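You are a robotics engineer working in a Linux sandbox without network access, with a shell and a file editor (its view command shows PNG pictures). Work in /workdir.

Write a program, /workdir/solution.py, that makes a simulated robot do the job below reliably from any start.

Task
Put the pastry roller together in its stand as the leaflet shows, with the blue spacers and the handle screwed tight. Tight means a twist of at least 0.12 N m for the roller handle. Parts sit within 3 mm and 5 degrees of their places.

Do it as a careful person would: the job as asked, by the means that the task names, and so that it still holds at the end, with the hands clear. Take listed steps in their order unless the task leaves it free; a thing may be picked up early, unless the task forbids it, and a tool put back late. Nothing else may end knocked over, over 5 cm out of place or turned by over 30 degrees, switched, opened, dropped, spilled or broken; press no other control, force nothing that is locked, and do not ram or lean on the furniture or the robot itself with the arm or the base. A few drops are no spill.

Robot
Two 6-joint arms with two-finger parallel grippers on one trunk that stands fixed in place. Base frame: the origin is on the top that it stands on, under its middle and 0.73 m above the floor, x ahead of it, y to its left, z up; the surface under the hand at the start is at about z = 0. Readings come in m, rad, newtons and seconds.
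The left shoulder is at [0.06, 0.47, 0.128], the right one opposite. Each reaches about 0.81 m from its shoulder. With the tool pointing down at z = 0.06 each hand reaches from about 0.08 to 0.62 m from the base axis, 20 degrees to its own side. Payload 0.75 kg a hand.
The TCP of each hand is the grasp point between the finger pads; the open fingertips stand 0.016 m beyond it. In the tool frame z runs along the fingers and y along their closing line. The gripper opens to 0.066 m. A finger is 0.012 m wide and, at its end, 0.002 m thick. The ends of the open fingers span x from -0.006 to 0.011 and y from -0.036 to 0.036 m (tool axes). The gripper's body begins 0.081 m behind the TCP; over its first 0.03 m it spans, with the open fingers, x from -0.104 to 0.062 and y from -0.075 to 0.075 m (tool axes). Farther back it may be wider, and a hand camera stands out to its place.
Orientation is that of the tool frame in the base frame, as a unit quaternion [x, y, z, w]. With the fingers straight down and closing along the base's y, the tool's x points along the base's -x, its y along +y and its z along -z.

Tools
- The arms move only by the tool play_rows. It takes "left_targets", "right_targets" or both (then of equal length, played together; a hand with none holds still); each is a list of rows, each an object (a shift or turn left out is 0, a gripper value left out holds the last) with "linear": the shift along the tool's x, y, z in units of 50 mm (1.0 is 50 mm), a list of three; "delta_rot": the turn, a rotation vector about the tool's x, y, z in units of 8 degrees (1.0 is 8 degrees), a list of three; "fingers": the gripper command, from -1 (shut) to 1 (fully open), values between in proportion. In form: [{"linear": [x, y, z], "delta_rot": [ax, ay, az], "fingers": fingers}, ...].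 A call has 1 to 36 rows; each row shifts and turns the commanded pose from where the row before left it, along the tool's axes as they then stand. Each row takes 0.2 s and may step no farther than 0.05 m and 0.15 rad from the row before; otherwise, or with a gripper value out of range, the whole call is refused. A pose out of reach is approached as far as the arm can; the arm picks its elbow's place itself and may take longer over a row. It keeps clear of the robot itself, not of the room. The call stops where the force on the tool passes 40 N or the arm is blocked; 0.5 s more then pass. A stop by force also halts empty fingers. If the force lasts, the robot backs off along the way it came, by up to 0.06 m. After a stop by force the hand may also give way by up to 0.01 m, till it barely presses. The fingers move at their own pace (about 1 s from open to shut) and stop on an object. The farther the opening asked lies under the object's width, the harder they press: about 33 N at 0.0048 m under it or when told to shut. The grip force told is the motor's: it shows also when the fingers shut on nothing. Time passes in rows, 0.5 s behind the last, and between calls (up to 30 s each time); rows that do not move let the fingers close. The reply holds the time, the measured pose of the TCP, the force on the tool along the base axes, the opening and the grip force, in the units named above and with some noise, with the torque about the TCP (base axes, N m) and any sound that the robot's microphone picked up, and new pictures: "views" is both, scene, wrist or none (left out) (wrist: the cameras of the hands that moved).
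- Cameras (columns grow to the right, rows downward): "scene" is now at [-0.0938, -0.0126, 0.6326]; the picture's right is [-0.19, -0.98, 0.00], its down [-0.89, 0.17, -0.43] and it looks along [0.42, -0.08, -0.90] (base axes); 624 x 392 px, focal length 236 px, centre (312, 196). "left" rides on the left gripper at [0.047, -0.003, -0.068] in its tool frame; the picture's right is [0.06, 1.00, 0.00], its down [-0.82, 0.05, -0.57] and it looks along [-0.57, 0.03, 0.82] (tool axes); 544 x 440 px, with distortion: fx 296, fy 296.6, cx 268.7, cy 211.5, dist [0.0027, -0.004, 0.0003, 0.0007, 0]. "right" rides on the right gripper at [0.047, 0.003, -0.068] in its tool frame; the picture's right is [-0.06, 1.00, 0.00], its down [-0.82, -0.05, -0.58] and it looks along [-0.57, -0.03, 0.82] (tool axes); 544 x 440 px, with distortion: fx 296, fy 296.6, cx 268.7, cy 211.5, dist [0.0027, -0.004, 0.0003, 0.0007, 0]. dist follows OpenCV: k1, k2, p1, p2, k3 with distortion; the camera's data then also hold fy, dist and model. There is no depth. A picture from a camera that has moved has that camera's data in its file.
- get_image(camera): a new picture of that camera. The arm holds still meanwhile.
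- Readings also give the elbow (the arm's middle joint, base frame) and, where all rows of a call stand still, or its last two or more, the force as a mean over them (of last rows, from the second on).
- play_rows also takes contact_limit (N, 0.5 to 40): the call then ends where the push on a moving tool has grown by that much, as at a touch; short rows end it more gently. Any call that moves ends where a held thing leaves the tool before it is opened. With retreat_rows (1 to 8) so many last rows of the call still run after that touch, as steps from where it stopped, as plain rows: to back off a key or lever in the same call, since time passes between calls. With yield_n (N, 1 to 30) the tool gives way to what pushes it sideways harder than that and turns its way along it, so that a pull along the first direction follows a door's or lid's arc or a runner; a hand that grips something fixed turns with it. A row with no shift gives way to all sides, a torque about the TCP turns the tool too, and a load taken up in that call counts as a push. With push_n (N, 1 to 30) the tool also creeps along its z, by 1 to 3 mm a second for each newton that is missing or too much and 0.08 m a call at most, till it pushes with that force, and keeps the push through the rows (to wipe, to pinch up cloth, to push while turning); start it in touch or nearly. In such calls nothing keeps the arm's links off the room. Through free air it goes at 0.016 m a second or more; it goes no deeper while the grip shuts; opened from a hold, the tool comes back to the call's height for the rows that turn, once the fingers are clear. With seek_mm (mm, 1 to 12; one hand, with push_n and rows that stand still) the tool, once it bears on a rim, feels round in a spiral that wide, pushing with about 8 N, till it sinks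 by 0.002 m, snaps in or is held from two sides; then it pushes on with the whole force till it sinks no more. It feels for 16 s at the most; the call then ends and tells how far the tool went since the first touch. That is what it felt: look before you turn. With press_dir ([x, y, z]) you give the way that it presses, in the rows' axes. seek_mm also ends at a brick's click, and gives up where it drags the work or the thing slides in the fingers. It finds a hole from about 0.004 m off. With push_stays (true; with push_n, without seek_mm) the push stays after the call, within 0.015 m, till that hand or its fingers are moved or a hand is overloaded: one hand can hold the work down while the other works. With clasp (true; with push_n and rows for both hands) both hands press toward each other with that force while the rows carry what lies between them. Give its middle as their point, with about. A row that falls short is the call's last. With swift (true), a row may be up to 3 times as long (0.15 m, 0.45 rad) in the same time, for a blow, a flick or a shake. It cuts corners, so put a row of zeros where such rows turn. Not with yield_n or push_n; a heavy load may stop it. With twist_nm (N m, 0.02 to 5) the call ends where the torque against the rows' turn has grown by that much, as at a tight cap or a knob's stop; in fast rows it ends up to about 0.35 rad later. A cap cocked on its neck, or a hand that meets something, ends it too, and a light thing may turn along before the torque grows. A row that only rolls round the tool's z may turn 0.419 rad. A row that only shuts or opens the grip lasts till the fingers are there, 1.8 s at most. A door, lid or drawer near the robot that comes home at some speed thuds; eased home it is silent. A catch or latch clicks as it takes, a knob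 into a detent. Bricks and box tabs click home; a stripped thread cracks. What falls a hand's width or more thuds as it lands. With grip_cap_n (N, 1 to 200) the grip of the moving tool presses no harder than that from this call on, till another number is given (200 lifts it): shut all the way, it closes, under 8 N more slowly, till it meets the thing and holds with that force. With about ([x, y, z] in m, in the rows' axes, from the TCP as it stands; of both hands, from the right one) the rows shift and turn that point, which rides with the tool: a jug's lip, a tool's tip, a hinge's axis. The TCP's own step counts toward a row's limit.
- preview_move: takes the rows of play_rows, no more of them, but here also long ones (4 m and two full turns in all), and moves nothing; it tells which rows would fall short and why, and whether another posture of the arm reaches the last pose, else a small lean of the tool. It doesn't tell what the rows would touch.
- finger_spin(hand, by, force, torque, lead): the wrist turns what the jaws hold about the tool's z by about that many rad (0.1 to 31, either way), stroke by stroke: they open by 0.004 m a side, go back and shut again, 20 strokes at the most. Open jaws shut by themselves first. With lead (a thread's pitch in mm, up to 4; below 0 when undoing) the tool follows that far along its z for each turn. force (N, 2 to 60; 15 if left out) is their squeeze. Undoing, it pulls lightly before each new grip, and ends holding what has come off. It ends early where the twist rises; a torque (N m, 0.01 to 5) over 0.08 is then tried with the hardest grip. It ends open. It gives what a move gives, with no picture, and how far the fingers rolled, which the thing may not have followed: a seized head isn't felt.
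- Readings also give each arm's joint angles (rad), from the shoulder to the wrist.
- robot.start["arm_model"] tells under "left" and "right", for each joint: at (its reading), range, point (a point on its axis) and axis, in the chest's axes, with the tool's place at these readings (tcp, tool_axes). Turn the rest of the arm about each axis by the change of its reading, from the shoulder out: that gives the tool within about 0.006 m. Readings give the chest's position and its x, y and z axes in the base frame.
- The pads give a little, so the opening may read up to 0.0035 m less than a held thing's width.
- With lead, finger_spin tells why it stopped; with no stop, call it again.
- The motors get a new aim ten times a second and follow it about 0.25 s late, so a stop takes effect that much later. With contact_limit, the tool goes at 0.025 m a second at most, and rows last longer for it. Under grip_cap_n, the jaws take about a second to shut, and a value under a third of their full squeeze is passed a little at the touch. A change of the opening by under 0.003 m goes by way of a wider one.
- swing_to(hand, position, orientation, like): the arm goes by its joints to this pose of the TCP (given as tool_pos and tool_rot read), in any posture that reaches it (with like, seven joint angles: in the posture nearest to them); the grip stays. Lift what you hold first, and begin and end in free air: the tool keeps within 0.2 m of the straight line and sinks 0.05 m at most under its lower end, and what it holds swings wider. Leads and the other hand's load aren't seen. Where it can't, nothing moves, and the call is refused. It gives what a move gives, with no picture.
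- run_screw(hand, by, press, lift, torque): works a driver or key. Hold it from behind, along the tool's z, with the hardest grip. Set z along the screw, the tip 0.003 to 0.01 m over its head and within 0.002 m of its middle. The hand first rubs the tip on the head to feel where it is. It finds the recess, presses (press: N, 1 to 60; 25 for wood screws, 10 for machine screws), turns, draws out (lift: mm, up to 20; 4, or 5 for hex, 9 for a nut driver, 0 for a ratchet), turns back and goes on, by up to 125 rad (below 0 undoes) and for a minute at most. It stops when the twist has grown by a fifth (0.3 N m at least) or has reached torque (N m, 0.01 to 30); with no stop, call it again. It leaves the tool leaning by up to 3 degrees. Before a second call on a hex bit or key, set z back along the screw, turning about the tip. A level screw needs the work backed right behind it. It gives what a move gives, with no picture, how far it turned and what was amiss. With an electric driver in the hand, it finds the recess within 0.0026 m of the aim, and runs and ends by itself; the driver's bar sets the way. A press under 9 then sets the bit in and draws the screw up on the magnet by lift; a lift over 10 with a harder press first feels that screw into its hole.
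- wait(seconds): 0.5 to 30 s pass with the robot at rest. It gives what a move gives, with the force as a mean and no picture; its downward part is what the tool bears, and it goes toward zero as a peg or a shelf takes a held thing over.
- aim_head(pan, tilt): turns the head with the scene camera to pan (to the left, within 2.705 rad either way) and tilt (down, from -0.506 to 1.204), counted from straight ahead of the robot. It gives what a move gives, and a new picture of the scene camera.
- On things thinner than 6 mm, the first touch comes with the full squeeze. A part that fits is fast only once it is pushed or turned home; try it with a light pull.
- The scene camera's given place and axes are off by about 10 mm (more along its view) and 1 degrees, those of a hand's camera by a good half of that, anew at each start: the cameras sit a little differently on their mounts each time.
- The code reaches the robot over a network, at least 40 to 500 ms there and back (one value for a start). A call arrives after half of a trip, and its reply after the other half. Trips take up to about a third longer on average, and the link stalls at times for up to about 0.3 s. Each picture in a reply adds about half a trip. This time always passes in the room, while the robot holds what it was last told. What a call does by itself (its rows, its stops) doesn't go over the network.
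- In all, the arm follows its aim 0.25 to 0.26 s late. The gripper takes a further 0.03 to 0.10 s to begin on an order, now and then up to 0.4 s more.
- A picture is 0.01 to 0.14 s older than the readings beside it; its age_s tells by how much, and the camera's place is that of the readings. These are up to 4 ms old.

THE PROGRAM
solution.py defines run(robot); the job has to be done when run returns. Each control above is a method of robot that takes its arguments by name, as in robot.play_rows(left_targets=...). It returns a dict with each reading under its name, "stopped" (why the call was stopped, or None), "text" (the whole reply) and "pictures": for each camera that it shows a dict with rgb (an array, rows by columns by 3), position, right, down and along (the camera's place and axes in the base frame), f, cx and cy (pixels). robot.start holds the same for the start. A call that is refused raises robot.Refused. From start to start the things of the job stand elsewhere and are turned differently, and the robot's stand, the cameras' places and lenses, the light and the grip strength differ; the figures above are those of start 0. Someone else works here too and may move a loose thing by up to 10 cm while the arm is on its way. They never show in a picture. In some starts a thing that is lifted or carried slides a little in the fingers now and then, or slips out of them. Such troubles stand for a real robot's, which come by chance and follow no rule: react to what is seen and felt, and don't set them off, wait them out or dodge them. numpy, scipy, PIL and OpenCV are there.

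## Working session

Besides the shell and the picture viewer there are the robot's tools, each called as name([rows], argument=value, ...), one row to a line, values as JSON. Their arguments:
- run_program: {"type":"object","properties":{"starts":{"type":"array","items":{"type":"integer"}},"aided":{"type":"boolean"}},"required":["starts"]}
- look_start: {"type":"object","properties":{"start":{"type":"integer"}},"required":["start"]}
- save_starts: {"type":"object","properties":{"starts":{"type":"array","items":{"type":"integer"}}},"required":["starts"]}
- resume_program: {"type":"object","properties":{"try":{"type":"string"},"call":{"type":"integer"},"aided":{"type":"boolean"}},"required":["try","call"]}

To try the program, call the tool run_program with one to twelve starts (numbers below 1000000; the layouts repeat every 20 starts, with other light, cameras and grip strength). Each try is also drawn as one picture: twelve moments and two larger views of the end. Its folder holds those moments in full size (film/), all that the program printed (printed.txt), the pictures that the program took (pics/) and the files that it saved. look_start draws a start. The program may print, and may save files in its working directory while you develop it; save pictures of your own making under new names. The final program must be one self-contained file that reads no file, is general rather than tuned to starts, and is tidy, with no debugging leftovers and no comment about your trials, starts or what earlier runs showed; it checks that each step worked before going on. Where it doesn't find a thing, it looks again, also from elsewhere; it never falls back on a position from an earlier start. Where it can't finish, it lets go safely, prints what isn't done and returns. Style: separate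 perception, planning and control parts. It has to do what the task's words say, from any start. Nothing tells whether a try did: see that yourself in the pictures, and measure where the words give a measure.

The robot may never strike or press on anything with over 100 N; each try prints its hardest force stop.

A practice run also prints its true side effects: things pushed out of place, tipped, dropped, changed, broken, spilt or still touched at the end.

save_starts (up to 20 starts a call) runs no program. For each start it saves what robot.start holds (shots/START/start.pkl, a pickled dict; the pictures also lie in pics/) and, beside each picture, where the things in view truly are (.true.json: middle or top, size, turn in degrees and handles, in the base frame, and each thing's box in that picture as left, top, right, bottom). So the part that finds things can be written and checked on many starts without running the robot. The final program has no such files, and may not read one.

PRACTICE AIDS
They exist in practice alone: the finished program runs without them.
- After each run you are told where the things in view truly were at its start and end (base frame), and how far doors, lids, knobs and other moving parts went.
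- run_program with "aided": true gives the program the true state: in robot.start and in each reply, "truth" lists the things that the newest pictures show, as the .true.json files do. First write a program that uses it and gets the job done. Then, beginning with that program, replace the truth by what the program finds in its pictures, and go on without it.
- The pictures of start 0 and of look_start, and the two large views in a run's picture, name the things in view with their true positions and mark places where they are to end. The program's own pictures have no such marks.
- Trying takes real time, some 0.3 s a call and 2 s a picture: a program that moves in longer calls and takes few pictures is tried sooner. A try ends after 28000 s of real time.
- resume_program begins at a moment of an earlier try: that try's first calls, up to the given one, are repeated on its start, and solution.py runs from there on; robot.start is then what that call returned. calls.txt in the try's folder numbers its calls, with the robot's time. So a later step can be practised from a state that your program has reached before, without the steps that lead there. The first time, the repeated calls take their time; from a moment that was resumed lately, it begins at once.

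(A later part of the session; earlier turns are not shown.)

```bash
cd /workdir && ls && cat build.sh ed.py && wc -l src/*.py && cat src/a_geometry.py
```

```text
base.py
build.sh
cap.py
ed.py
exp1.py
lib.py
mont.py
o1.py
o10.py
o11.py
o12.py
o13.py
o14.py
o15.py
o16.py
o17.py
o18.py
o19.py
o2.py
o20.py
o21.py
o22.py
o23.py
o3.py
o4.py
o5.py
o6.py
o7.py
o8.py
o9.py
pics
rp.py
runs
sh.py
shots
solution.py
src
src_v1
src_v2
start0
t1.py
t2.py
t3.py
tt.py
v
vis0.py
x1.py
x_mischief.py
xh.py
#!/bin/sh
cd /workdir; cat src/[a-e]_*.py "$@" src/z_dev.py > solution.py; cp solution.py lib.py; python3 -c "import lib"
A,P,L,C,J=['src/'+n+'.py' for n in ('a_geometry','b_perception','c_planning','d_control','e_job')]
def sub(f,a,b):
    s=open(f).read();assert s.count(a)==1,(f,a,s.count(a));open(f,'w').write(s.replace(a,b))
def between(f,a,b,new):
    s=open(f).read();assert s.count(a)==1,(f,a,s.count(a));i=s.index(a);j=s.index(b,i+1) if b else len(s)
    open(f,'w').write(s[:i]+new+s[j:])
  353 src/a_geometry.py
  638 src/b_perception.py
  279 src/c_planning.py
  179 src/d_control.py
  377 src/e_job.py
   70 src/z_dev.py
 1896 total
"""Assembles the pastry roller: axle into the stand, wheels and blue spacers in turn, handle on top.

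The file has five parts: shapes and kinematics, perception, planning, control, and the job itself.
Poses are 4 x 4 matrices, lengths are in metres and angles in radians.
"""
from contextlib import suppress
from copy import copy
from dataclasses import dataclass, field, replace
from itertools import product

import cv2
import numpy as np
from numpy.linalg import inv, norm
from scipy.spatial.transform import Rotation

MM = 0.001
DEG = np.pi / 180
X, Y, Z = 0, 1, 2


class Setback(Exception):
    """A step did not work out; the job looks at the bench afresh and tries it again."""


class Stopped(Setback):
    """The robot ended a move by itself: on a force, on a twist, or because the load fell."""


# ======================================================================================
# Shapes and kinematics
# ======================================================================================

def frame(rotation=np.eye(3), position=(0, 0, 0)):
    rotation, position = np.asarray(rotation, float), np.asarray(position, float)
    pose = np.zeros(np.broadcast_shapes(rotation.shape[:-2], position.shape[:-1]) + (4, 4))
    pose[..., :3, :3], pose[..., :3, 3], pose[..., 3, 3] = rotation, position, 1
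    return pose


def shift(x=0.0, y=0.0, z=0.0):
    return frame(position=np.stack(np.broadcast_arrays(x, y, z), -1))


def turn(axis, angle):
    i, j = (axis + 1) % 3, (axis + 2) % 3
    pose = np.tile(np.eye(4), np.shape(angle) + (1, 1))
    pose[..., i, i] = pose[..., j, j] = np.cos(angle)
    pose[..., j, i], pose[..., i, j] = np.sin(angle), -np.sin(angle)
    return pose


def nudge(six):
    """The pose made of a shift and a rotation vector."""
    return frame(Rotation.from_rotvec(six[..., 3:]).as_matrix(), six[..., :3])


def as_six(pose):
    spin = Rotation.from_matrix(pose[..., :3, :3]).as_rotvec()
    return np.concatenate([pose[..., :3, 3], spin], -1)


def apply(pose, points):
    return points @ pose[..., :3, :3].swapaxes(-1, -2) + pose[..., None, :3, 3]


def unit(vectors):
    return vectors / (norm(vectors, axis=-1, keepdims=True) + 1e-12)


def first(pair):
    return pair[0]


def wrap(angle, period=2 * np.pi):
    return (angle + period / 2) % period - period / 2


def tilt_of(pose):
    return np.arccos(np.clip(pose[..., Z, Z], -1, 1))


def yaw_of(pose):
    return np.arctan2(pose[..., Y, X], pose[..., X, X])


def spread(across, along, tilt, yaw):
    """Standard deviations of a pose, given in millimetres and degrees about its own z axis."""
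    return np.array([across * MM, across * MM, along * MM, tilt * DEG, tilt * DEG, yaw * DEG])


@dataclass(frozen=True)
class Section:
    """A round or hexagonal length of a part; radius is measured to the flats."""
    radius: float
    low: float
    high: float
    colour: tuple = (0, 0, 0)  # RGB direction in which it stands out, zero where unknown
    hexagon: bool = False
    rough: float = 0.0


def section(radius, low, high, colour=(0, 0, 0), hexagon=False, rough=0.1):
    return Section(radius * MM, low * MM, high * MM, colour, hexagon, rough * MM)


@dataclass(frozen=True, eq=False)
class Shape:
    """A part with its origin in the middle of its foot and z along its axis."""
    name: str
    sections: tuple = ()
    rims: tuple = ()  # edges that lie inside the silhouette, seen from above
    bore: float = 0.0  # radius of a hole right through
    lines: tuple = ()  # straight edges as (from, to, a point on the inner side, colour)
    rests: tuple = ()  # the ways it can lie, as (tilt, height of its coloured part's middle)

    @property
    def height(self):
        return max((part.high for part in self.sections), default=0)

    @property
    def hexagonal(self):
        return any(s.hexagon for s in self.sections + self.rims)


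WHITE, BLACK, BLUE, RED = (0, .3, 1), (-1, -.6, 0), (-1, -.3, .6), (.4, -1, -.2)
BROWN, WOOD, METAL, SHADE = (.85, -1, -.2), (1, .2, -1), (-.7, .1, 1), (-1, -1, -1)

WHEEL = Shape("wheel", (section(10.9, 0, 20, WHITE), section(27.7, 9.5, 10.5, WHITE, rough=0.4)),
              rims=(section(10.8, 19.7, 19.7),), bore=4.3 * MM,
              rests=((0, 10 * MM), (28 * DEG, 14 * MM)))
SPACER = Shape("blue spacer", (section(12, 0, 10, BLUE),), bore=4.3 * MM,
               rests=((0, 5 * MM), (25 * DEG, 9 * MM), (45 * DEG, 12 * MM), (90 * DEG, 12 * MM)))
RED_SPACER = Shape("red spacer", (section(12, 0, 20, RED),), rests=((0, 10 * MM),))
STAND = Shape("stand", (section(60, 0, 12, BLACK), section(24, 12, 50, BLACK)),
              rims=(section(14.8, 50, 50, hexagon=True),), rests=((0, 25 * MM),))
HANDLE = Shape("handle", (section(13, 0, 4, METAL, rough=0.6), section(12, 4, 62.3, BROWN, True),
                          section(10.6, 62.3, 64, BROWN, True)),
               rims=(section(12, 4, 4, BROWN, True), section(10.6, 64, 64, hexagon=True, rough=0.3)),
               rests=((0, 32 * MM), (91 * DEG, 12.6 * MM)))
AXLE = Shape("axle", (section(10.5, 0, 2, BROWN, True), section(11.8, 2, 60, BROWN, True, 0.25),
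                      section(13, 62.6, 63.2, METAL), section(4, 60, 174),
                      section(3.75, 174, 188, rough=0.2), section(2.9, 188, 189)),
             rims=(section(13, 63.2, 63.2, METAL), section(2.9, 189, 189)),
             rests=((0, 32 * MM), (92 * DEG, 13 * MM)))
TIP = Shape("axle's tip", (section(3.7, -15, -1), section(2.9, -1, 0)))
CUP = Shape("cup", (section(23.3, 0, 30, SHADE),), rests=((0, 15 * MM),))
MAST = Shape("mast", (section(45, 0, 40), section(30, 40, 300)))
ARM_BASE = Shape("arm base", (section(103, 0, 190),))

# The leaflet's steps: each part, and the height in the stand at which its foot comes to rest.
LEAFLET = [(shape, height * MM) for shape, height in (
    (AXLE, 16), (WHEEL, 80), (SPACER, 100), (WHEEL, 110), (SPACER, 130), (WHEEL, 140), (SPACER, 160),
    (WHEEL, 170), (HANDLE, 196))]
KIT = [shape for shape, _ in LEAFLET] + 3 * [RED_SPACER]
THREAD_TURNS, THREAD_PITCH = 4, 1.25 * MM

BOARD_SIZE, BOARD_TOP = np.array([0.34, 0.76]), 9 * MM
BOARD_CORNERS = np.c_[np.array([(1, 1), (-1, 1), (-1, -1), (1, -1)]) * BOARD_SIZE / 2, np.zeros(4)]
BOARD = Shape("board", lines=tuple((BOARD_CORNERS[i - 1], BOARD_CORNERS[i], np.zeros(3), WOOD)
                                   for i in range(4)))

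FULL_GAP = 66 * MM
PINCH = np.array([1.0, 0.0, 16.0]) * MM  # where a held part's axis leaves the fingertips
# Cross-sections of a finger in the tool frame: z, least x, greatest x, inner y, outer y.
FINGER = np.array([(16, -2.24, 7.8, 0, 1.63), (-20, -15.35, 14.8, 3.66, 17.8),
                   (-40, -22.6, 20, 5.6, 27), (-58, -26, 26, 7, 28)]) * MM


def finger_corners(gap, side, levels=FINGER):
    return np.array([[(x, side * (gap / 2 + y), z) for x in (x0, x1) for y in (y0, y1)]
                     for z, x0, x1, y0, y1 in levels])


def finger_shape(gap):
    """The edges of both fingertips that the hand's camera sees against the background."""
    lines = []
    for side in (1, -1):
        tip, root = finger_corners(gap, side)[:2]
        inside = (tip.mean(0) + root.mean(0)) / 2
        lines += [(a, b, inside, SHADE)
                  for a, b in ((tip[0], root[0]), (tip[0], tip[2]), (tip[3], root[3]))]
    return Shape("fingers", lines=tuple(lines))


@dataclass(eq=False)
class Thing:
    shape: Shape
    pose: np.ndarray

    @property
    def middle(self):
        return (self.pose @ shift(z=self.shape.height / 2))[:3, 3]

    @property
    def upright(self):
        return tilt_of(self.pose) < 10 * DEG

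    @property
    def lying(self):
        return tilt_of(self.pose) > 55 * DEG


def distance_to(thing, points):
    local = apply(inv(thing.pose), points)
    radial, z = norm(local[..., :2], axis=-1), local[..., Z]
    nearest = np.inf
    for part in thing.shape.sections:
        out = radial - part.radius * (1.155 if part.hexagon else 1)
        over = np.maximum(part.low - z, z - part.high)
        outside = np.hypot(np.maximum(out, 0), np.maximum(over, 0))
        nearest = np.minimum(nearest, outside + np.minimum(np.maximum(out, over), 0))
    return nearest


@dataclass
class Bench:
    """What is known to be on the table."""
    board: Thing
    fixed: list  # the robot's own parts and the axle's cup
    stand: Thing = None
    built: list = field(default_factory=list)  # what sits in the stand, from the axle up
    loose: list = field(default_factory=list)

    @property
    def things(self):
        return self.fixed + [self.stand] * bool(self.stand) + self.built + self.loose

    @property
    def entry(self):
        """Where the next part's foot enters: the socket's mouth, or else the axle's tip."""
        host = self.built[0] if self.built else self.stand
        return host.pose @ shift(z=host.shape.height)

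    @property
    def seat(self):
        """Where the next part's foot comes to rest."""
        return self.stand.pose @ shift(z=LEAFLET[len(self.built)][1])

    @property
    def complete(self):
        """Whether the stand and all the parts that are still needed have been found."""
        needed = [shape for shape, _ in LEAFLET[len(self.built):]]
        return self.stand and all(len(self.of(shape)) >= needed.count(shape) for shape in needed)

    def of(self, shape):
        return [thing for thing in self.loose if thing.shape is shape]

    def without(self, thing):
        return replace(self, loose=[other for other in self.loose if other is not thing])

    def move_stand(self, pose):
        for thing in self.built:
            thing.pose = pose @ inv(self.stand.pose) @ thing.pose
        self.stand.pose = pose

    def on_board(self, points):
        return (points - self.board.pose[:3, 3]) @ self.board.pose[:3, :2]

    def floor(self, points):
        """Height of what a thing would rest on: the table, the board or the stand's plate."""
        height = BOARD_TOP * (np.abs(self.on_board(points)) < BOARD_SIZE / 2).all(-1)
        if self.stand:
            plate = STAND.sections[0]
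            height += plate.high * (norm(points[..., :2] - self.stand.pose[:2, 3], axis=-1) < plate.radius)
        return height

    def room(self, points, skip=None):
        """Distance from each point to the things and to the leaflet that leans behind the board."""
        beyond = self.on_board(points)[..., X] - BOARD_SIZE[X] / 2
        nearest = np.maximum(0.33 * points[..., Z] - 0.94 * beyond, points[..., Z] - 0.28)
        low, high = points.reshape(-1, 3).min(0) - 0.16, points.reshape(-1, 3).max(0) + 0.16
        for thing in self.things:
            if thing is not skip and ((low < thing.middle) & (thing.middle < high))[:2].all():
                nearest = np.minimum(nearest, distance_to(thing, points))
        return nearest


class Linkage:
    """One arm: the pose that its joints read as, and the pose that hand and camera truly have."""

    # Spread of the errors: base pose, joint zeros, sag of shoulder and elbow, camera mount.
    ERROR_SPREAD = np.r_[spread(5, 3, .4, .4), np.full(6, .03), .03, .03, spread(2, 2, .6, .6)]

    def __init__(self, model, chest, mount):
        points = np.array(model["point"]) + chest
        upper = points[3] - points[1]
        outward = np.cross(model["axis"][1], (0, 0, 1))
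        self.shoulder = points[1]
        self.upper, self.fore = norm(upper), norm(points[5] - points[3])
        self.palm = norm(np.add(model["tcp"], chest) - points[5])
        self.crook = np.arctan2(upper @ outward, upper[Z]) - model["at"][1]
        self.signs = np.where([1, 0, 0, 1, 0, 1], np.sign(model["axis"][0][Z]), 1)
        self.limits = np.delete(np.array(model["range"]), 2, 0)
        self.mount = mount  # the camera in the tool frame, as read
        self.jaws = inv(mount)  # the tool frame in the camera, as seen
        self.errors = np.zeros(len(self.ERROR_SPREAD))

    def elbow(self, q):
        return (shift(*self.shoulder) @ turn(Z, q[..., 0]) @ turn(Y, q[..., 1] + self.crook)
                @ shift(z=self.upper) @ turn(Y, q[..., 2] - self.crook))

    def read_pose(self, q):
        return (self.elbow(q) @ shift(z=self.fore) @ turn(Z, q[..., 3]) @ turn(Y, q[..., 4])
                @ shift(z=self.palm) @ turn(Z, q[..., 5]))

    def read_joints(self, pose):
        """The elbow-up posture that reads as this pose."""
        wrist = pose[..., :3, 3] - self.palm * pose[..., :3, Z] - self.shoulder
        far = norm(wrist, axis=-1)
        cosine = (far ** 2 - self.upper ** 2 - self.fore ** 2) / (2 * self.upper * self.fore)
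        bend = np.arccos(np.clip(cosine, -1, 1))
        lift = np.arctan2(self.fore * np.sin(bend), self.upper + self.fore * np.cos(bend))
        q = np.zeros(np.shape(far) + (6,))
        q[..., 0] = np.arctan2(wrist[..., Y], wrist[..., X])
        q[..., 1] = np.arccos(wrist[..., Z] / far) - lift - self.crook
        q[..., 2] = bend + self.crook
        rest = inv(self.elbow(q)) @ pose
        q[..., 3] = np.arctan2(rest[..., Y, Z], rest[..., X, Z])
        q[..., 4] = tilt_of(rest)
        q[..., 5] = np.arctan2(rest[..., Z, Y], -rest[..., Z, X])
        return q

    def levers(self, q):
        """How far the wrist hangs out from the shoulder and from the elbow."""
        fore = self.fore * np.sin(q[..., 1] + q[..., 2])
        return np.stack([fore + self.upper * np.sin(q[..., 1] + self.crook), fore], -1)

    def camera(self, q, errors=None):
        errors = self.errors if errors is None else errors
        true = q + errors[6:12]
        true[..., 1:3] += errors[12:14] * self.levers(q)
        foot = shift(*self.shoulder[:2])
        base = foot @ nudge(errors[:6]) @ inv(foot)
        return base @ self.read_pose(true) @ self.mount @ nudge(errors[14:])

    def hand(self, q):
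        return self.camera(q) @ self.jaws

    def joints(self, hand):
        """The posture in which the hand truly has this pose."""
        q = self.read_joints(hand)
        for _ in range(4):
            q = self.read_joints(hand @ inv(self.hand(q)) @ self.read_pose(q))
        return q

    def freedom(self, q):
        """Angle left before a joint limit, a stretched elbow or a straight wrist."""
        low = np.maximum(self.limits[:, 0] + .05, (-1.9, -1.0, .5, -2.0, .35, -np.pi))
        high = np.minimum(self.limits[:, 1] - .05, (1.9, np.pi, 2.85, 2.0, np.pi, np.pi))
        folded = (self.levers(q)[..., 0] - 0.12) * 5
        return np.minimum(np.minimum(q - low, high - q).min(-1), folded)
```

```bash
cd /workdir && cat src/b_perception.py
```

```text
# ======================================================================================
# Perception
# ======================================================================================

HEX_NORMALS = turn(Z, np.arange(6) * 60 * DEG)[:, :3, X]
UP = np.array([0.0, 0.0, 1.0])


def square_grid(reach, step):
    steps = np.linspace(-reach, reach, 2 * int(min(reach / step + 1, 60)) + 1)
    return np.stack(np.meshgrid(steps, steps), -1).reshape(-1, 2)


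class View:
    """A picture, its lens, and the best known pose of its camera."""

    def __init__(self, picture):
        self.image = cv2.GaussianBlur(picture["rgb"].astype(np.float32), (0, 0), 0.7)
        self.focal = np.array([picture["f"], picture.get("fy", picture["f"])])
        self.centre = np.array([picture["cx"], picture["cy"]])
        self.lens = np.array(picture.get("dist", np.zeros(5)))
        axes = np.array([picture["right"], picture["down"], picture["along"]]).T
        self.pose = frame(Rotation.from_matrix(axes).as_matrix(), picture["position"])
        self.clear = np.ones(self.image.shape[:2], np.uint8)
        self.linkage = self.q = self.gap = None

    def ride(self, linkage, q, gap):
        """Places a hand camera's picture by its arm, and masks the fingers in it."""
        self.linkage, self.q, self.gap, self.pose = linkage, q, gap, linkage.camera(q)
        self.clear[:] = 1
        for side in (1, -1):
            pixels = self.project(apply(linkage.jaws, finger_corners(gap, side)))
            for pair in zip(pixels, pixels[1:]):
                self.mask(np.concatenate(pair))
        return self

    def mask(self, pixels):
        hull = cv2.convexHull(pixels.round().astype(np.int32))
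        cv2.fillConvexPoly(self.clear, hull, 0)
        cv2.polylines(self.clear, [hull], True, 0, 6)

    def cover(self, thing):
        """Masks a thing that the hand holds in front of the camera."""
        for part in thing.shape.sections:
            ends = np.vstack([rim_points(part, z, MM)[0] for z in (part.low, part.high)])
            self.mask(self.pixels(apply(thing.pose, ends)))

    def project(self, points):
        flat = np.clip(points[..., :2] / np.maximum(points[..., 2:], MM), -2, 2)
        x, y = flat[..., 0], flat[..., 1]
        square = x * x + y * y
        k1, k2, p1, p2, k3 = self.lens
        gain = 1 + square * (k1 + square * (k2 + square * k3))
        bent = np.stack([x * gain + 2 * p1 * x * y + p2 * (square + 2 * x * x),
                         y * gain + 2 * p2 * x * y + p1 * (square + 2 * y * y)], -1)
        return bent * self.focal + self.centre

    def pixels(self, world_points):
        return self.project(apply(inv(self.pose), world_points))

    def shows(self, pixels):
        column, row = np.moveaxis(pixels.round().astype(int), -1, 0)
        rows, columns = self.clear.shape
        inside = (column >= 3) & (column < columns - 3) & (row >= 3) & (row < rows - 3)
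        inside[inside] = self.clear[row[inside], column[inside]] > 0
        return inside

    def colours(self, pixels):
        return cv2.remap(self.image, pixels.astype(np.float32), None, cv2.INTER_LINEAR,
                         borderMode=cv2.BORDER_REPLICATE)

    def slopes(self, pixels, colour):
        """Image gradients in one colour direction, with strong edges levelled to unit length."""
        last = np.array(self.clear.shape[::-1]) - 1
        left, top = np.clip(pixels.min((0, 1)) - 5, 0, last).astype(int)
        right, bottom = np.clip(pixels.max((0, 1)) + 5, 0, last).astype(int)
        part = np.s_[top:bottom + 1, left:right + 1]
        channel = self.image[part] @ unit(np.float32(colour))
        across, down = cv2.Sobel(channel, -1, 1, 0), cv2.Sobel(channel, -1, 0, 1)
        gain = self.clear[part] / (np.hypot(across, down) + 24)
        slope = cv2.GaussianBlur(np.dstack([across * gain, down * gain]), (0, 0), 1.0)
        return cv2.remap(slope, np.float32(pixels - (left, top)), None, cv2.INTER_LINEAR)


def first_hit(part, eye, rays, grow):
    """Where each ray enters a section, in lengths of the ray; infinite where it misses."""
    radius = part.radius + grow
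    slabs = [(UP, part.low - grow, part.high + grow)]
    near, far = np.zeros(len(rays)), np.full(len(rays), np.inf)
    if part.hexagon:
        slabs += [(normal, -radius, radius) for normal in HEX_NORMALS[:3]]
    else:
        a, b = (rays[:, :2] ** 2).sum(1) + 1e-15, rays[:, :2] @ eye[:2]
        root = np.sqrt(np.maximum(b * b - a * (eye[:2] @ eye[:2] - radius ** 2), 0))
        near, far = np.maximum((-b - root) / a, 0), (-b + root) / a
    for normal, low, high in slabs:
        ends = (np.array([[low], [high]]) - eye @ normal) / (rays @ normal + 1e-15)
        near, far = np.maximum(near, ends.min(0)), np.minimum(far, ends.max(0))
    return np.where(near < far, near, np.inf)


def unhidden(view, points, things, grow):
    """Which points, given in the camera's frame, have none of the things in front of them."""
    free = np.ones(len(points), bool)
    for thing in things:
        camera = inv(thing.pose) @ view.pose
        for part in thing.shape.sections:
            free &= first_hit(part, camera[:3, 3], points @ camera[:3, :3].T, grow) > 1
    return free


def rim_points(part, z, step):
    count = int(np.clip(2 * np.pi * part.radius / step, 18, 92)) | 1
    if part.hexagon:
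        normals = np.repeat(HEX_NORMALS, count // 6, 0)
        along = np.tile((np.arange(count // 6) + 0.5) / (count // 6) - 0.5, 6)[:, None]
    else:
        normals, along = turn(Z, np.arange(count) * 2 * np.pi / count)[:, :3, X], 0
    tangents = np.cross(UP, normals)
    return part.radius * (normals + along * tangents) + z * UP, tangents


def flank_points(part, eye, step):
    away, bearing = max(norm(eye[:2]), 1e-6), np.arctan2(eye[Y], eye[X])
    seen = (part.high - part.low) * away / norm(eye - UP * (part.low + part.high) / 2)
    count = int(min(40, seen / step)) if away > 1.16 * part.radius else 0
    heights = np.linspace(part.low, part.high, 2 * count + 1)[1::2]
    if part.hexagon:
        angles, radius = (np.arange(6) + 0.5) * 60 * DEG, part.radius / np.cos(30 * DEG)
    else:
        angles = bearing + np.array([1, -1]) * np.arccos(min(part.radius / away, 1))
        radius = part.radius
    points = radius * turn(Z, angles)[:, None, :3, X] + heights[:, None] * UP
    return points.reshape(-1, 3), UP


def edge_points(shape, eye, step):
    """Rows of point, tangent, inner point, colour and roughness on the edges seen from eye."""
    rows = []

    def add(points, tangents, inner, colour, rough=0.0, free=np.inf):
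        """Adds an edge that counts where the ray to it runs free for that share of its length."""
        block = np.tile(np.concatenate([np.zeros(6), inner, colour, (rough, free)]), (len(points), 1))
        block[:, :3], block[:, 3:6] = points, tangents
        rows.append(block)

    for start, end, inner, colour in shape.lines:
        count = int(np.clip(norm(end - start) / step / 2, 4, 60))
        add(np.linspace(start, end, count + 2)[1:-1], unit(end - start), inner, colour)
    for part in shape.sections:
        for edge in (rim_points(part, part.low, step), rim_points(part, part.high, step),
                     flank_points(part, eye, step)):
            add(*edge, UP * (part.low + part.high) / 2, part.colour, part.rough)
    for rim in shape.rims:
        if eye[Z] > rim.high and rim.radius > 1.1 * step:
            add(*rim_points(rim, rim.high, step), UP * rim.high, rim.colour, rim.rough, 0.995)
    if shape.bore > 1.5 * step:
        for z, other_z in np.array([(MM, shape.height - MM), (shape.height - MM, MM)]):
            points, tangents = rim_points(Section(shape.bore, z, z), z, step / 2)
            beyond = eye + (points - eye) * (other_z - eye[Z]) / (z - eye[Z])
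            through = norm(beyond[:, :2], axis=1) < shape.bore
            add(points[through], tangents[through], UP * z, (0, 0, 0), free=0)
    edges = np.vstack(rows)
    for part in shape.sections:
        edges = edges[first_hit(part, eye, edges[:, :3] - eye, -0.02 * MM) >= edges[:, -1]]
    edges[:, 9:12] = unit(edges[:, 9:12])
    return edges[:, :-1]


class Outline:
    """The edges that a thing should show in a view, as pixels with outward normals."""

    def __init__(self, view, thing, others=(), whole=False):
        self.view, self.pose = view, inv(view.pose) @ thing.pose
        eye = inv(self.pose)[:3, 3]
        self.scale = view.focal[0] / norm(eye - UP * thing.shape.height / 2)
        rows = edge_points(thing.shape, eye, 3 / self.scale)
        ahead = apply(self.pose, rows[:, :3])
        keep = (ahead[:, Z] > 0.01) & (whole | view.shows(view.project(ahead)))
        keep &= unhidden(view, ahead, [other for other in others if other is not thing], MM)
        self.share = keep.mean() if len(keep) else 0.0
        self.points, tangents, inner, self.colour, rough = np.hsplit(rows[keep], [3, 6, 9, 12])
        self.pixels = self.image_of(self.points)
        along = unit(self.image_of(self.points + 1e-5 * tangents) - self.pixels)
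        inward = self.image_of(self.points + 0.01 * (inner - self.points)) - self.pixels
        self.normals = along[:, ::-1] * (1, -1)
        self.normals *= -np.sign((inward * self.normals).sum(1))[:, None]
        self.noise = np.hypot(0.45, rough[:, 0] * view.focal[0] / ahead[keep, Z])

    def image_of(self, points):
        return self.view.project(apply(self.pose, points))

    def response(self, shifts):
        """Mean agreement of the picture's edges with the outline, for each pixel shift."""
        total = np.zeros(len(shifts))
        for colour in np.unique(self.colour, axis=0):
            group = (self.colour == colour).all(1)
            places = shifts[:, None] + self.pixels[group]
            inward = [-np.einsum("spi,pi->sp", self.view.slopes(places, way), self.normals[group])
                      for way in ([colour] if colour.any() else [SHADE, WOOD])]
            total += (inward[0] if colour.any() else np.abs(inward).mean(0) - 0.1).sum(1)
        return total / max(len(self.points), 12)

    def best_shift(self, reach):
        shifts = square_grid(reach, 1.5)
        score = self.response(shifts)
        return shifts[score.argmax()], score.max()

    def gaps(self, reach, moved=(0, 0)):
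        """Pixels from each point to the nearby edge along its normal; NaN where there is none."""
        if not len(self.points):
            return np.zeros(0)
        steps = np.arange(-reach - 1, reach + 1.1, 0.5)
        start = self.pixels + moved
        profile = self.view.colours(start[:, None] + self.normals[:, None] * steps[:, None])
        change, steps = profile[:, :-2] - profile[:, 2:], steps[2:-2]
        strength = np.where(self.colour.any(1)[:, None], (change * self.colour[:, None]).sum(2),
                            norm(change, axis=2))
        before, here, after = strength[:, :-2], strength[:, 1:-1], strength[:, 2:]
        peaks = here * (here >= before) * (here > after) * (here > 3)
        best = np.arange(len(here)), (peaks * np.exp(-0.5 * (steps / (reach + 0.5)) ** 2)).argmax(1)
        bend = np.minimum(before[best] - 2 * here[best] + after[best], -1e-6)
        gap = steps[best[1]] + 0.25 * (before[best] - after[best]) / bend + self.normals @ moved
        return np.where((peaks[best] > 0) & self.view.shows(start), gap, np.nan)

    def jacobian(self):
        """Pixels that each point moves along its normal as the thing shifts and turns."""
        moved = self.image_of(apply(nudge(1e-6 * np.eye(6)), self.points))
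        return ((moved - self.pixels) * self.normals).sum(2).T / 1e-6

    def matched(self):
        return np.abs(self.gaps(4)) < 0.5 + 2 * self.noise


def edge_equations(jacobian, gaps, noise, step, tolerance):
    """Robust normal equations of one outline; blur may swell or shift it by a part of a pixel."""
    left = gaps - jacobian[:, :6] @ step
    weight = 1 / (noise ** 2 + tolerance ** 2) / (1 + (left / np.hypot(1.5 * noise, tolerance)) ** 2) ** 1.5
    matrix, vector = jacobian.T @ (weight[:, None] * jacobian), jacobian.T @ (weight * gaps)
    blur = matrix[:6, 6:] @ inv(matrix[6:, 6:] + np.eye(3))
    return matrix[:6, :6] - blur @ matrix[6:, :6], vector[:6] - blur @ vector[6:]


def adjust(sightings, place, deviations, reaches, others=(), search=0):
    """Finds the parameters with which the outlines of all (view, thing) sightings fit best.

    place(x) sets the poses of views and things; x is zero beforehand, give or take deviations.
    With search, each outline first looks that many pixels around for its match.
    """
    def relative(x):
        place(x * deviations)
        return inv(np.array([v.pose for v, _ in sightings])) @ np.array([t.pose for _, t in sightings])

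    x, free = np.zeros(len(deviations)), np.nonzero(deviations)[0]
    for reach in reaches:
        moved = [relative(x + 1e-3 * np.eye(len(x))[i]) for i in free]
        back = inv(relative(x))
        links = np.stack([as_six(back @ pose) / 1e-3 for pose in moved], -1)
        edges = []
        for (view, thing), link in zip(sightings, links):
            outline = Outline(view, thing, others, whole=search > 0)
            offset, score = outline.best_shift(search) if search else (np.zeros(2), 1)
            gaps = outline.gaps(reach, offset)
            seen = np.isfinite(gaps)
            if score > 0.3 and seen.sum() > 5:
                swell = np.hypot(0.3, 0.1 * MM * outline.scale)
                jacobian = np.c_[outline.jacobian(), np.full(len(gaps), swell), 0.12 * outline.normals]
                edges.append((link, jacobian[seen], gaps[seen], outline.noise[seen]))
        step = np.zeros(len(free))
        for tolerance in np.geomspace(max(search, reach / 2), reach / 6, 10 if search else 3):
            matrix, vector = np.eye(len(free)), -x[free]
            for link, *edge in edges:
                block, pull = edge_equations(*edge, link @ step, tolerance)
                matrix, vector = matrix + link.T @ block @ link, vector + link.T @ pull
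            step = np.linalg.solve(matrix, vector)
        x[free] += step
        search = 0
    place(x * deviations)


def placer(deviations):
    """The place function and the deviations for adjusting each key's pose by its own six."""
    starts = np.array([item.pose for item in deviations])

    def place(x):
        for item, pose in zip(deviations, starts @ nudge(x.reshape(-1, 6))):
            item.pose = pose
    return place, np.concatenate(list(deviations.values()))


def support(views, thing, others=()):
    """The share of a thing's visible outline that lies on edges of the pictures."""
    matched = np.concatenate([Outline(view, thing, others).matched() for view in views])
    return matched.sum() / max(len(matched), 20)


def hunt(thing, views, reach):
    """Slides a thing, level, to where the views match its outline best; returns how well they do."""
    outlines = [Outline(view, thing, whole=True) for view in views]
< truncated lines 300-341 >
        adjust([(blend, fingers)], *placer({fingers: spread(5, 5, .4, .4)}), (14, 8, 4, 2, 2), search=70)
        fits.append((support([blend], fingers), fingers.pose))
    score, linkage.jaws = max(fits, key=first)
    linkage.errors[14:17] = inv(linkage.jaws @ linkage.mount)[:3, 3]
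    for view in views:
        view.ride(linkage, view.q, view.gap)
    return score


def landmarks_of(bench):
    kinds = (STAND, RED_SPACER, SPACER, WHEEL)
    return [bench.board] + [thing for thing in bench.things if thing.upright and thing.shape in kinds]


def calibrate(views, landmarks, searches):
    """Fits the arms' errors, the fixed cameras and the landmarks' places to all the views."""
    linkages = list(dict.fromkeys(view.linkage for view in views if view.linkage))
    count = len(Linkage.ERROR_SPREAD)
    for search in searches:
        loose = {view: spread(12, 20, 1.2, 1.2) for view in views if not view.linkage}
        for thing in landmarks:
            loose[thing] = spread(10, 0, 0, 5 * (thing.shape.hexagonal or thing.shape is BOARD))
        place_loose, deviations = placer(loose)
        starts = [linkage.errors for linkage in linkages]

        def place(x):
            place_loose(x[count * len(linkages):])
            for i, linkage in enumerate(linkages):
                linkage.errors = starts[i] + x[i * count:(i + 1) * count]
                riders = [view for view in views if view.linkage is linkage]
                for view, pose in zip(riders, linkage.camera(np.array([v.q for v in riders]))):
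                    view.pose = pose

        sightings = [(view, thing) for view in views for thing in landmarks
                     if (not search if thing.shape is BOARD else Outline(view, thing).share > 0.3)]
        adjust(sightings, place, np.r_[np.tile(Linkage.ERROR_SPREAD, len(linkages)), deviations],
               (4,) if search else (6, 3, 2), () if search else landmarks, search)
    return np.median([support([view], thing, landmarks) for view, thing in sightings])


class Chart:
    """A view redrawn as a map of the bench, in log colours relative to the board's wood."""
    STEP, LEVEL = 2 * MM, 19 * MM
    xy = np.moveaxis(np.mgrid[-0.1:0.66:STEP, -0.66:0.66:STEP], 0, -1)
    # How each shape stands out: weights of red, green and blue, its core's width, its rim's radius.
    MARKS = {WHEEL: ((.6, .4, 1), 36, 42), SPACER: ((-.8, 0, .8), 14, 22),
             RED_SPACER: ((1, -1, 0), 14, 27), STAND: ((-.7, 0, 0), 80, 78),
             HANDLE: ((2, -2.2, 0), 16, 46), AXLE: ((2, -2.2, 0), 16, 46)}

    def __init__(self, view, board=None, known=()):
        self.view = view
        self.xy = np.moveaxis(np.mgrid[-0.1:0.66:self.STEP, -0.66:0.66:self.STEP], 0, -1)
        points = np.dstack([self.xy, np.full(self.xy.shape[:2], self.LEVEL)])
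        pixels = view.pixels(points)
        self.seen = view.shows(pixels)
        local = apply(inv(board.pose if board else shift(0.3)), points)[..., :2]
        inner = self.seen & (np.abs(local) < BOARD_SIZE * (0.48 if board else 0.33)).all(-1)
        self.logs = np.log(view.colours(pixels) + 4)
        self.logs -= np.median(self.logs[inner], 0) if inner.any() else self.logs
        self.logs[~self.seen] = 0
        self.bench = self.seen & (local[..., X] < BOARD_SIZE[X] / 2)
        self.bench &= np.abs(local[..., Y]) < BOARD_SIZE[Y] / 2 + 0.12
        for thing in known:
            self.blank(thing)

    def at_height(self, xy, z):
        eye = self.view.pose[:3, 3]
        return np.r_[eye[:2] + (xy - eye[:2]) * (eye[Z] - z) / (eye[Z] - self.LEVEL), z]

    def board(self):
        tint = np.abs(self.logs - self.logs[..., 1:2])
        wood = self.seen & (tint < (0.09, 1, 0.13)).all(-1) & (self.logs[..., 1] > -0.7)
        wood = cv2.morphologyEx(wood.astype(np.uint8), cv2.MORPH_OPEN, np.ones((13, 13)))
        count, labels = cv2.connectedComponents(wood)
        patch = max((self.xy[labels == i] for i in range(1, count)), key=len, default=np.zeros((1, 2)))
        centre, size, angle = cv2.minAreaRect(patch.astype(np.float32))
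        if np.abs(np.sort(size) - BOARD_SIZE).max() > 0.09:
            return None
        yaw = wrap(angle * DEG + (size[0] > size[1]) * np.pi / 2, np.pi)
        return Thing(BOARD, shift(*self.at_height(np.array(centre), BOARD_TOP)) @ turn(Z, yaw))

    def blank(self, thing):
        """Takes a known thing off the map."""
        near = norm(self.xy - thing.middle[:2], axis=-1) < 0.2
        local = apply(inv(thing.pose), np.vstack([self.view.pose[:3, 3],
                                                  np.insert(self.xy[near], Z, self.LEVEL, 1)]))
        near[near] = np.isfinite([first_hit(part, local[0], local[1:] - local[0], 3 * MM)
                                  for part in thing.shape.sections]).any(0)
        self.logs[near], self.bench[near] = 0, False

    def spots(self, shape):
        """The places that stand out from all around them as the shape would, the clearest first."""
        weights, core, rim = self.MARKS[shape]
        mark = np.maximum(self.logs @ np.float32(weights), 0)
        soft = cv2.blur(mark, (5, 5))
        steps = turn(Z, np.arange(8) * 45 * DEG)[:, :2, X] * rim * MM / self.STEP
        around = np.sort([np.roll(soft, step, (0, 1)) for step in steps.round().astype(int)], 0)
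        score = (cv2.blur(mark, (int(core * MM / self.STEP) | 1,) * 2) - around[-2]) * self.bench
        peaks = (score == cv2.dilate(score, np.ones((int(1.6 * rim * MM / self.STEP) | 1,) * 2)))
        peaks &= score > 0.12
        return sorted(zip(score[peaks], self.xy[peaks]), key=lambda spot: -spot[0])

    def guesses(self, shape, xy, floor):
        """For each way the shape can rest at a spot, the poses that suit the picture best."""
        for tilt, height in shape.rests:
            scored = []
            step = 5 if tilt and shape is AXLE else 15
            for yaw in np.arange(0, 360 if tilt else 60 if shape.hexagonal else 1, step) * DEG:
                pose = turn(Z, yaw) @ turn(Y, tilt) @ shift(z=-shape.rests[0][1])
                thing = Thing(shape, shift(*self.at_height(xy, floor + height)) @ pose)
                scored.append((-hunt(thing, [self.view], 9 * MM), yaw, thing))
            yield from (thing for *_, thing in sorted(scored)[:3])


def fit(thing, views, deviations, reaches, others=()):
    """Fits one thing to the views and returns how well they bear it out."""
    adjust([(view, thing) for view in views], *placer({thing: deviations}), reaches, others)
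    return support(views, thing, others)


def fit_resting(thing, views, others):
    """Like fit, for a thing at rest. Standing upright is the likelier way to rest and scores more."""
    if not thing.upright:
        return 0.88 * fit(thing, views, spread(3, 6, 6, 0), (5, 3, 2, 2), others)
    deviations = spread(8, 0.3, 1.5 * (thing.shape is AXLE), 8 * (thing.shape is STAND))
    score = fit(thing, views, deviations, (5, 3, 2), others)
    if thing.shape in (AXLE, HANDLE):
        for _ in range(2):
            find_flats(thing, views, others)
            score = fit(thing, views, spread(1, 0, 0, 0), (3, 2), others)
    return score


def find(wanted, views, bench):
    """As many of the wanted shapes, all of one colour, as the views show beside the known things."""
    wanted, found = list(wanted), []
    known = [thing for thing in bench.things if thing.shape is not CUP or AXLE not in wanted]
    for view in views:
        if not wanted:
            break
        chart, scored = Chart(view, bench.board, known + found), []
        for spot, (contrast, xy) in enumerate(chart.spots(wanted[0])[:len(wanted) + 1]):
            place = np.r_[xy, 0]
            guesses = [guess for shape in dict.fromkeys(wanted)
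                       for guess in chart.guesses(shape, xy, bench.floor(place))]
            near = sorted(views, key=lambda other: norm(other.pose[:3, 3] - place))
            near = [other for other in near if other.shows(other.pixels(place[None]))[0]
                    and Outline(other, guesses[0], known).share > 0.6][:5] or [view]
            scores = [fit_resting(guess, near, known) for guess in guesses]
            scored += [(score + 0.3 * contrast, spot, guess)
                       for score, guess in zip(scores, guesses) if score > 0.5]
            dbg(" find", wanted[0].name, xy * 1000, contrast, np.array(scores), len(near))
        taken = set()
        for _, spot, thing in sorted(scored, key=first, reverse=True):
            if thing.shape in wanted and spot not in taken:
                wanted.remove(thing.shape)
                taken.add(spot)
                found.append(thing)
    return found


def take_stock(bench, views):
    """Finds the stand and all loose parts afresh."""
    bench.loose = []
    if bench.built:
        track_stand(bench, views[:1])
    else:
        bench.stand = next(iter(find([STAND], views, replace(bench, stand=None))), None)
    for shapes in ((RED_SPACER,), (SPACER,), (WHEEL,), (AXLE, HANDLE)):
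        bench.loose += find([shape for shape in KIT[len(bench.built):] if shape in shapes], views, bench)
    for t in bench.things[3:]: dbg('stock', t.shape.name, t.middle * 1000, tilt_of(t.pose) / DEG, yaw_of(t.pose) / DEG)


def still_there(bench, thing, view):
    """Finds a loose thing again in a close view. Tells whether it lies about as it was known to."""
    rest, seen = bench.without(thing), replace(thing)
    hunt(seen, [view], 10 * MM)
    score = fit_resting(seen, [view], rest.things) + 0.05
    dbg('again', thing.shape.name, score, six(inv(thing.pose) @ seen.pose))
    if score < 0.75:
        for other in find([thing.shape], [view], rest):
            score, seen = max((score, seen), (fit_resting(other, [view], rest.things), other), key=first)
            dbg('other', score, six(inv(thing.pose) @ seen.pose))
    if score < 0.5:
        raise Setback(f"the {thing.shape.name} is not where it was")
    change, thing.pose = as_six(inv(thing.pose) @ seen.pose), seen.pose
    return norm(change[:3]) < 8 * MM and norm(change[3:]) < 15 * DEG


def track_stand(bench, views):
    """Brings the place of the stand, and of all that it carries, up to date."""
    views = [view for view in views if Outline(view, bench.stand, bench.built).share > 0.2]
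    if not views:
        return
    best = (0.4, None)
    for search in (0, 0.02, 0.12):
        if best[0] < 0.6:
            stand = replace(bench.stand)
            hunt(stand, views, search)
            score = fit(stand, views, spread(3, 0, 0, 0 if bench.built else 2), (4, 2, 2), bench.built)
            best = max(best, (score - search, stand), key=first)
            dbg('stand', score, six(inv(bench.stand.pose) @ stand.pose))
    if not best[1]:
        raise Setback("the stand is not where it was")
    bench.move_stand(best[1].pose)


def find_entry(bench, views):
    """The middle of the entry. The axle can lean a little, so its tip is looked for."""
    if not bench.built:
        return bench.entry[:3, 3]
    tip = Thing(TIP, bench.entry)
    hunt(tip, views, 3 * MM)
    score = fit(tip, views, spread(2, 1, 0, 0), (3, 2, 2))
    dbg('tip', score, (tip.pose - bench.entry)[:3, 3] * 1000)
    return (tip.pose if score > 0.45 else bench.entry)[:3, 3]


def in_fingers(thing, hand):
    """A thing as the load of the hand that has just shut on it, and so has centred it."""
    load = Thing(thing.shape, inv(hand) @ thing.pose)
    pose = right_way_up(load)
    off = (pose @ shift(z=HOLDS[thing.shape].height))[Y, 3]
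    return Thing(thing.shape, shift(y=-off) @ pose)


def slips_of(load):
    """Ways in which a part may have slipped in the fingers, likeliest first, as (doubt, pose)."""
    room = load.shape.height - apply(inv(load.pose), PINCH[None])[0, Z]
    slips = [(0, 0, 0, 0)] + [(0.12, down, 0, 0) for down in np.arange(-7.5 * MM, room + 5 * MM, 3 * MM)]
    slips += [(0.12 + abs(angle) / 200, down * MM, out * MM, angle * DEG)
              for angle, down, out in product((0, -12, 12, -24, 24), (0, 4), (0, -4, 4))]
    outward = unit(np.cross(load.pose[:3, Z], (0, 1, 0)))
    return [(doubt, shift(*PINCH + out * outward) @ turn(Y, angle) @ shift(*-PINCH) @ load.pose @ shift(z=-down))
            for doubt, down, out, angle in slips]


def find_load(load, view):
    """Sees how a part sits in the fingers, allowing for its having slid. Masks it in the view."""
    hand = view.pose @ view.linkage.jaws

    def fitted(pose):
        held = Thing(load.shape, None)

        def place(change):
            held.pose = hand @ shift(*PINCH) @ nudge(change) @ shift(*-PINCH) @ pose
        adjust([(view, held)], place, np.r_[1.5 * MM, 0.5 * MM, 1.5 * MM, DEG, 2 * DEG, DEG], (8, 5, 3, 2, 2))
        return held

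    best = (-1, None)
    for doubt, pose in slips_of(load):
        if best[0] < 0.56:
            held = fitted(pose)
            if support([view], held) > 0.4 and held.shape is AXLE:
                find_flats(held, [view], doubt=30 * DEG)
            if support([view], held) > 0.4 and doubt:
                held = fitted(inv(hand) @ held.pose)
            best = max(best, (support([view], held) - doubt, held), key=first)
    held = best[1]
    dbg('load', best[0], held and six(inv(hand @ load.pose) @ held.pose), 'gap', view.gap * 1000)
    if support([view], held) < 0.45:
        raise Setback(f"the {load.shape.name} sits badly in the fingers")
    load.pose = inv(hand) @ held.pose
    view.cover(held)


def blue_share(view, ring):
    """How much of the place of a ring's top face is bluer than the wheel around it."""
    def blueness(radius):
        circle = rim_points(Section(radius, 0, 0), ring.shape.height, MM)[0]
        red, _, blue = view.colours(view.pixels(apply(ring.pose, circle))[None])[0].T
        return (blue + 5) / (red + 5)
    return (blueness(8.5 * MM) > 1.22 * np.median(blueness(18 * MM))).mean()


def in_place(bench, part, view):
    """Whether the view shows a part where it should sit. A handle's pose is set to the one seen."""
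    others, fits = [bench.stand] + bench.built[:1], []
    for yaw in (0, -20, 20) if part.shape.hexagonal else (0,):
        seen = Thing(part.shape, part.pose @ turn(Z, yaw * DEG))
        hunt(seen, [view], 3 * MM)
        score = fit(seen, [view], spread(1.5, 1.5, 0, 0), (6, 4, 2, 2), others)
        if part.shape.hexagonal:
            find_flats(seen, [view], others, doubt=20 * DEG)
            score = fit(seen, [view], spread(1, 1, 0.7, 3), (8, 4, 2, 2), others)
        fits.append((score, seen))
    score, seen = max(fits, key=first)
    dbg('in place', part.shape.name, score, six(inv(part.pose) @ seen.pose), blue_share(view, seen))
    if part.shape.bore and (blue_share(view, seen) > 0.3) != (part.shape is SPACER):
        return False
    if score < (0.7 if part.shape is WHEEL else 0.5) or norm(seen.middle - part.middle) > 7 * MM:
        return False
    if part.shape is HANDLE:
        part.pose = shift(*seen.pose[:3, 3]) @ turn(Z, yaw_of(seen.pose))
    return True
```

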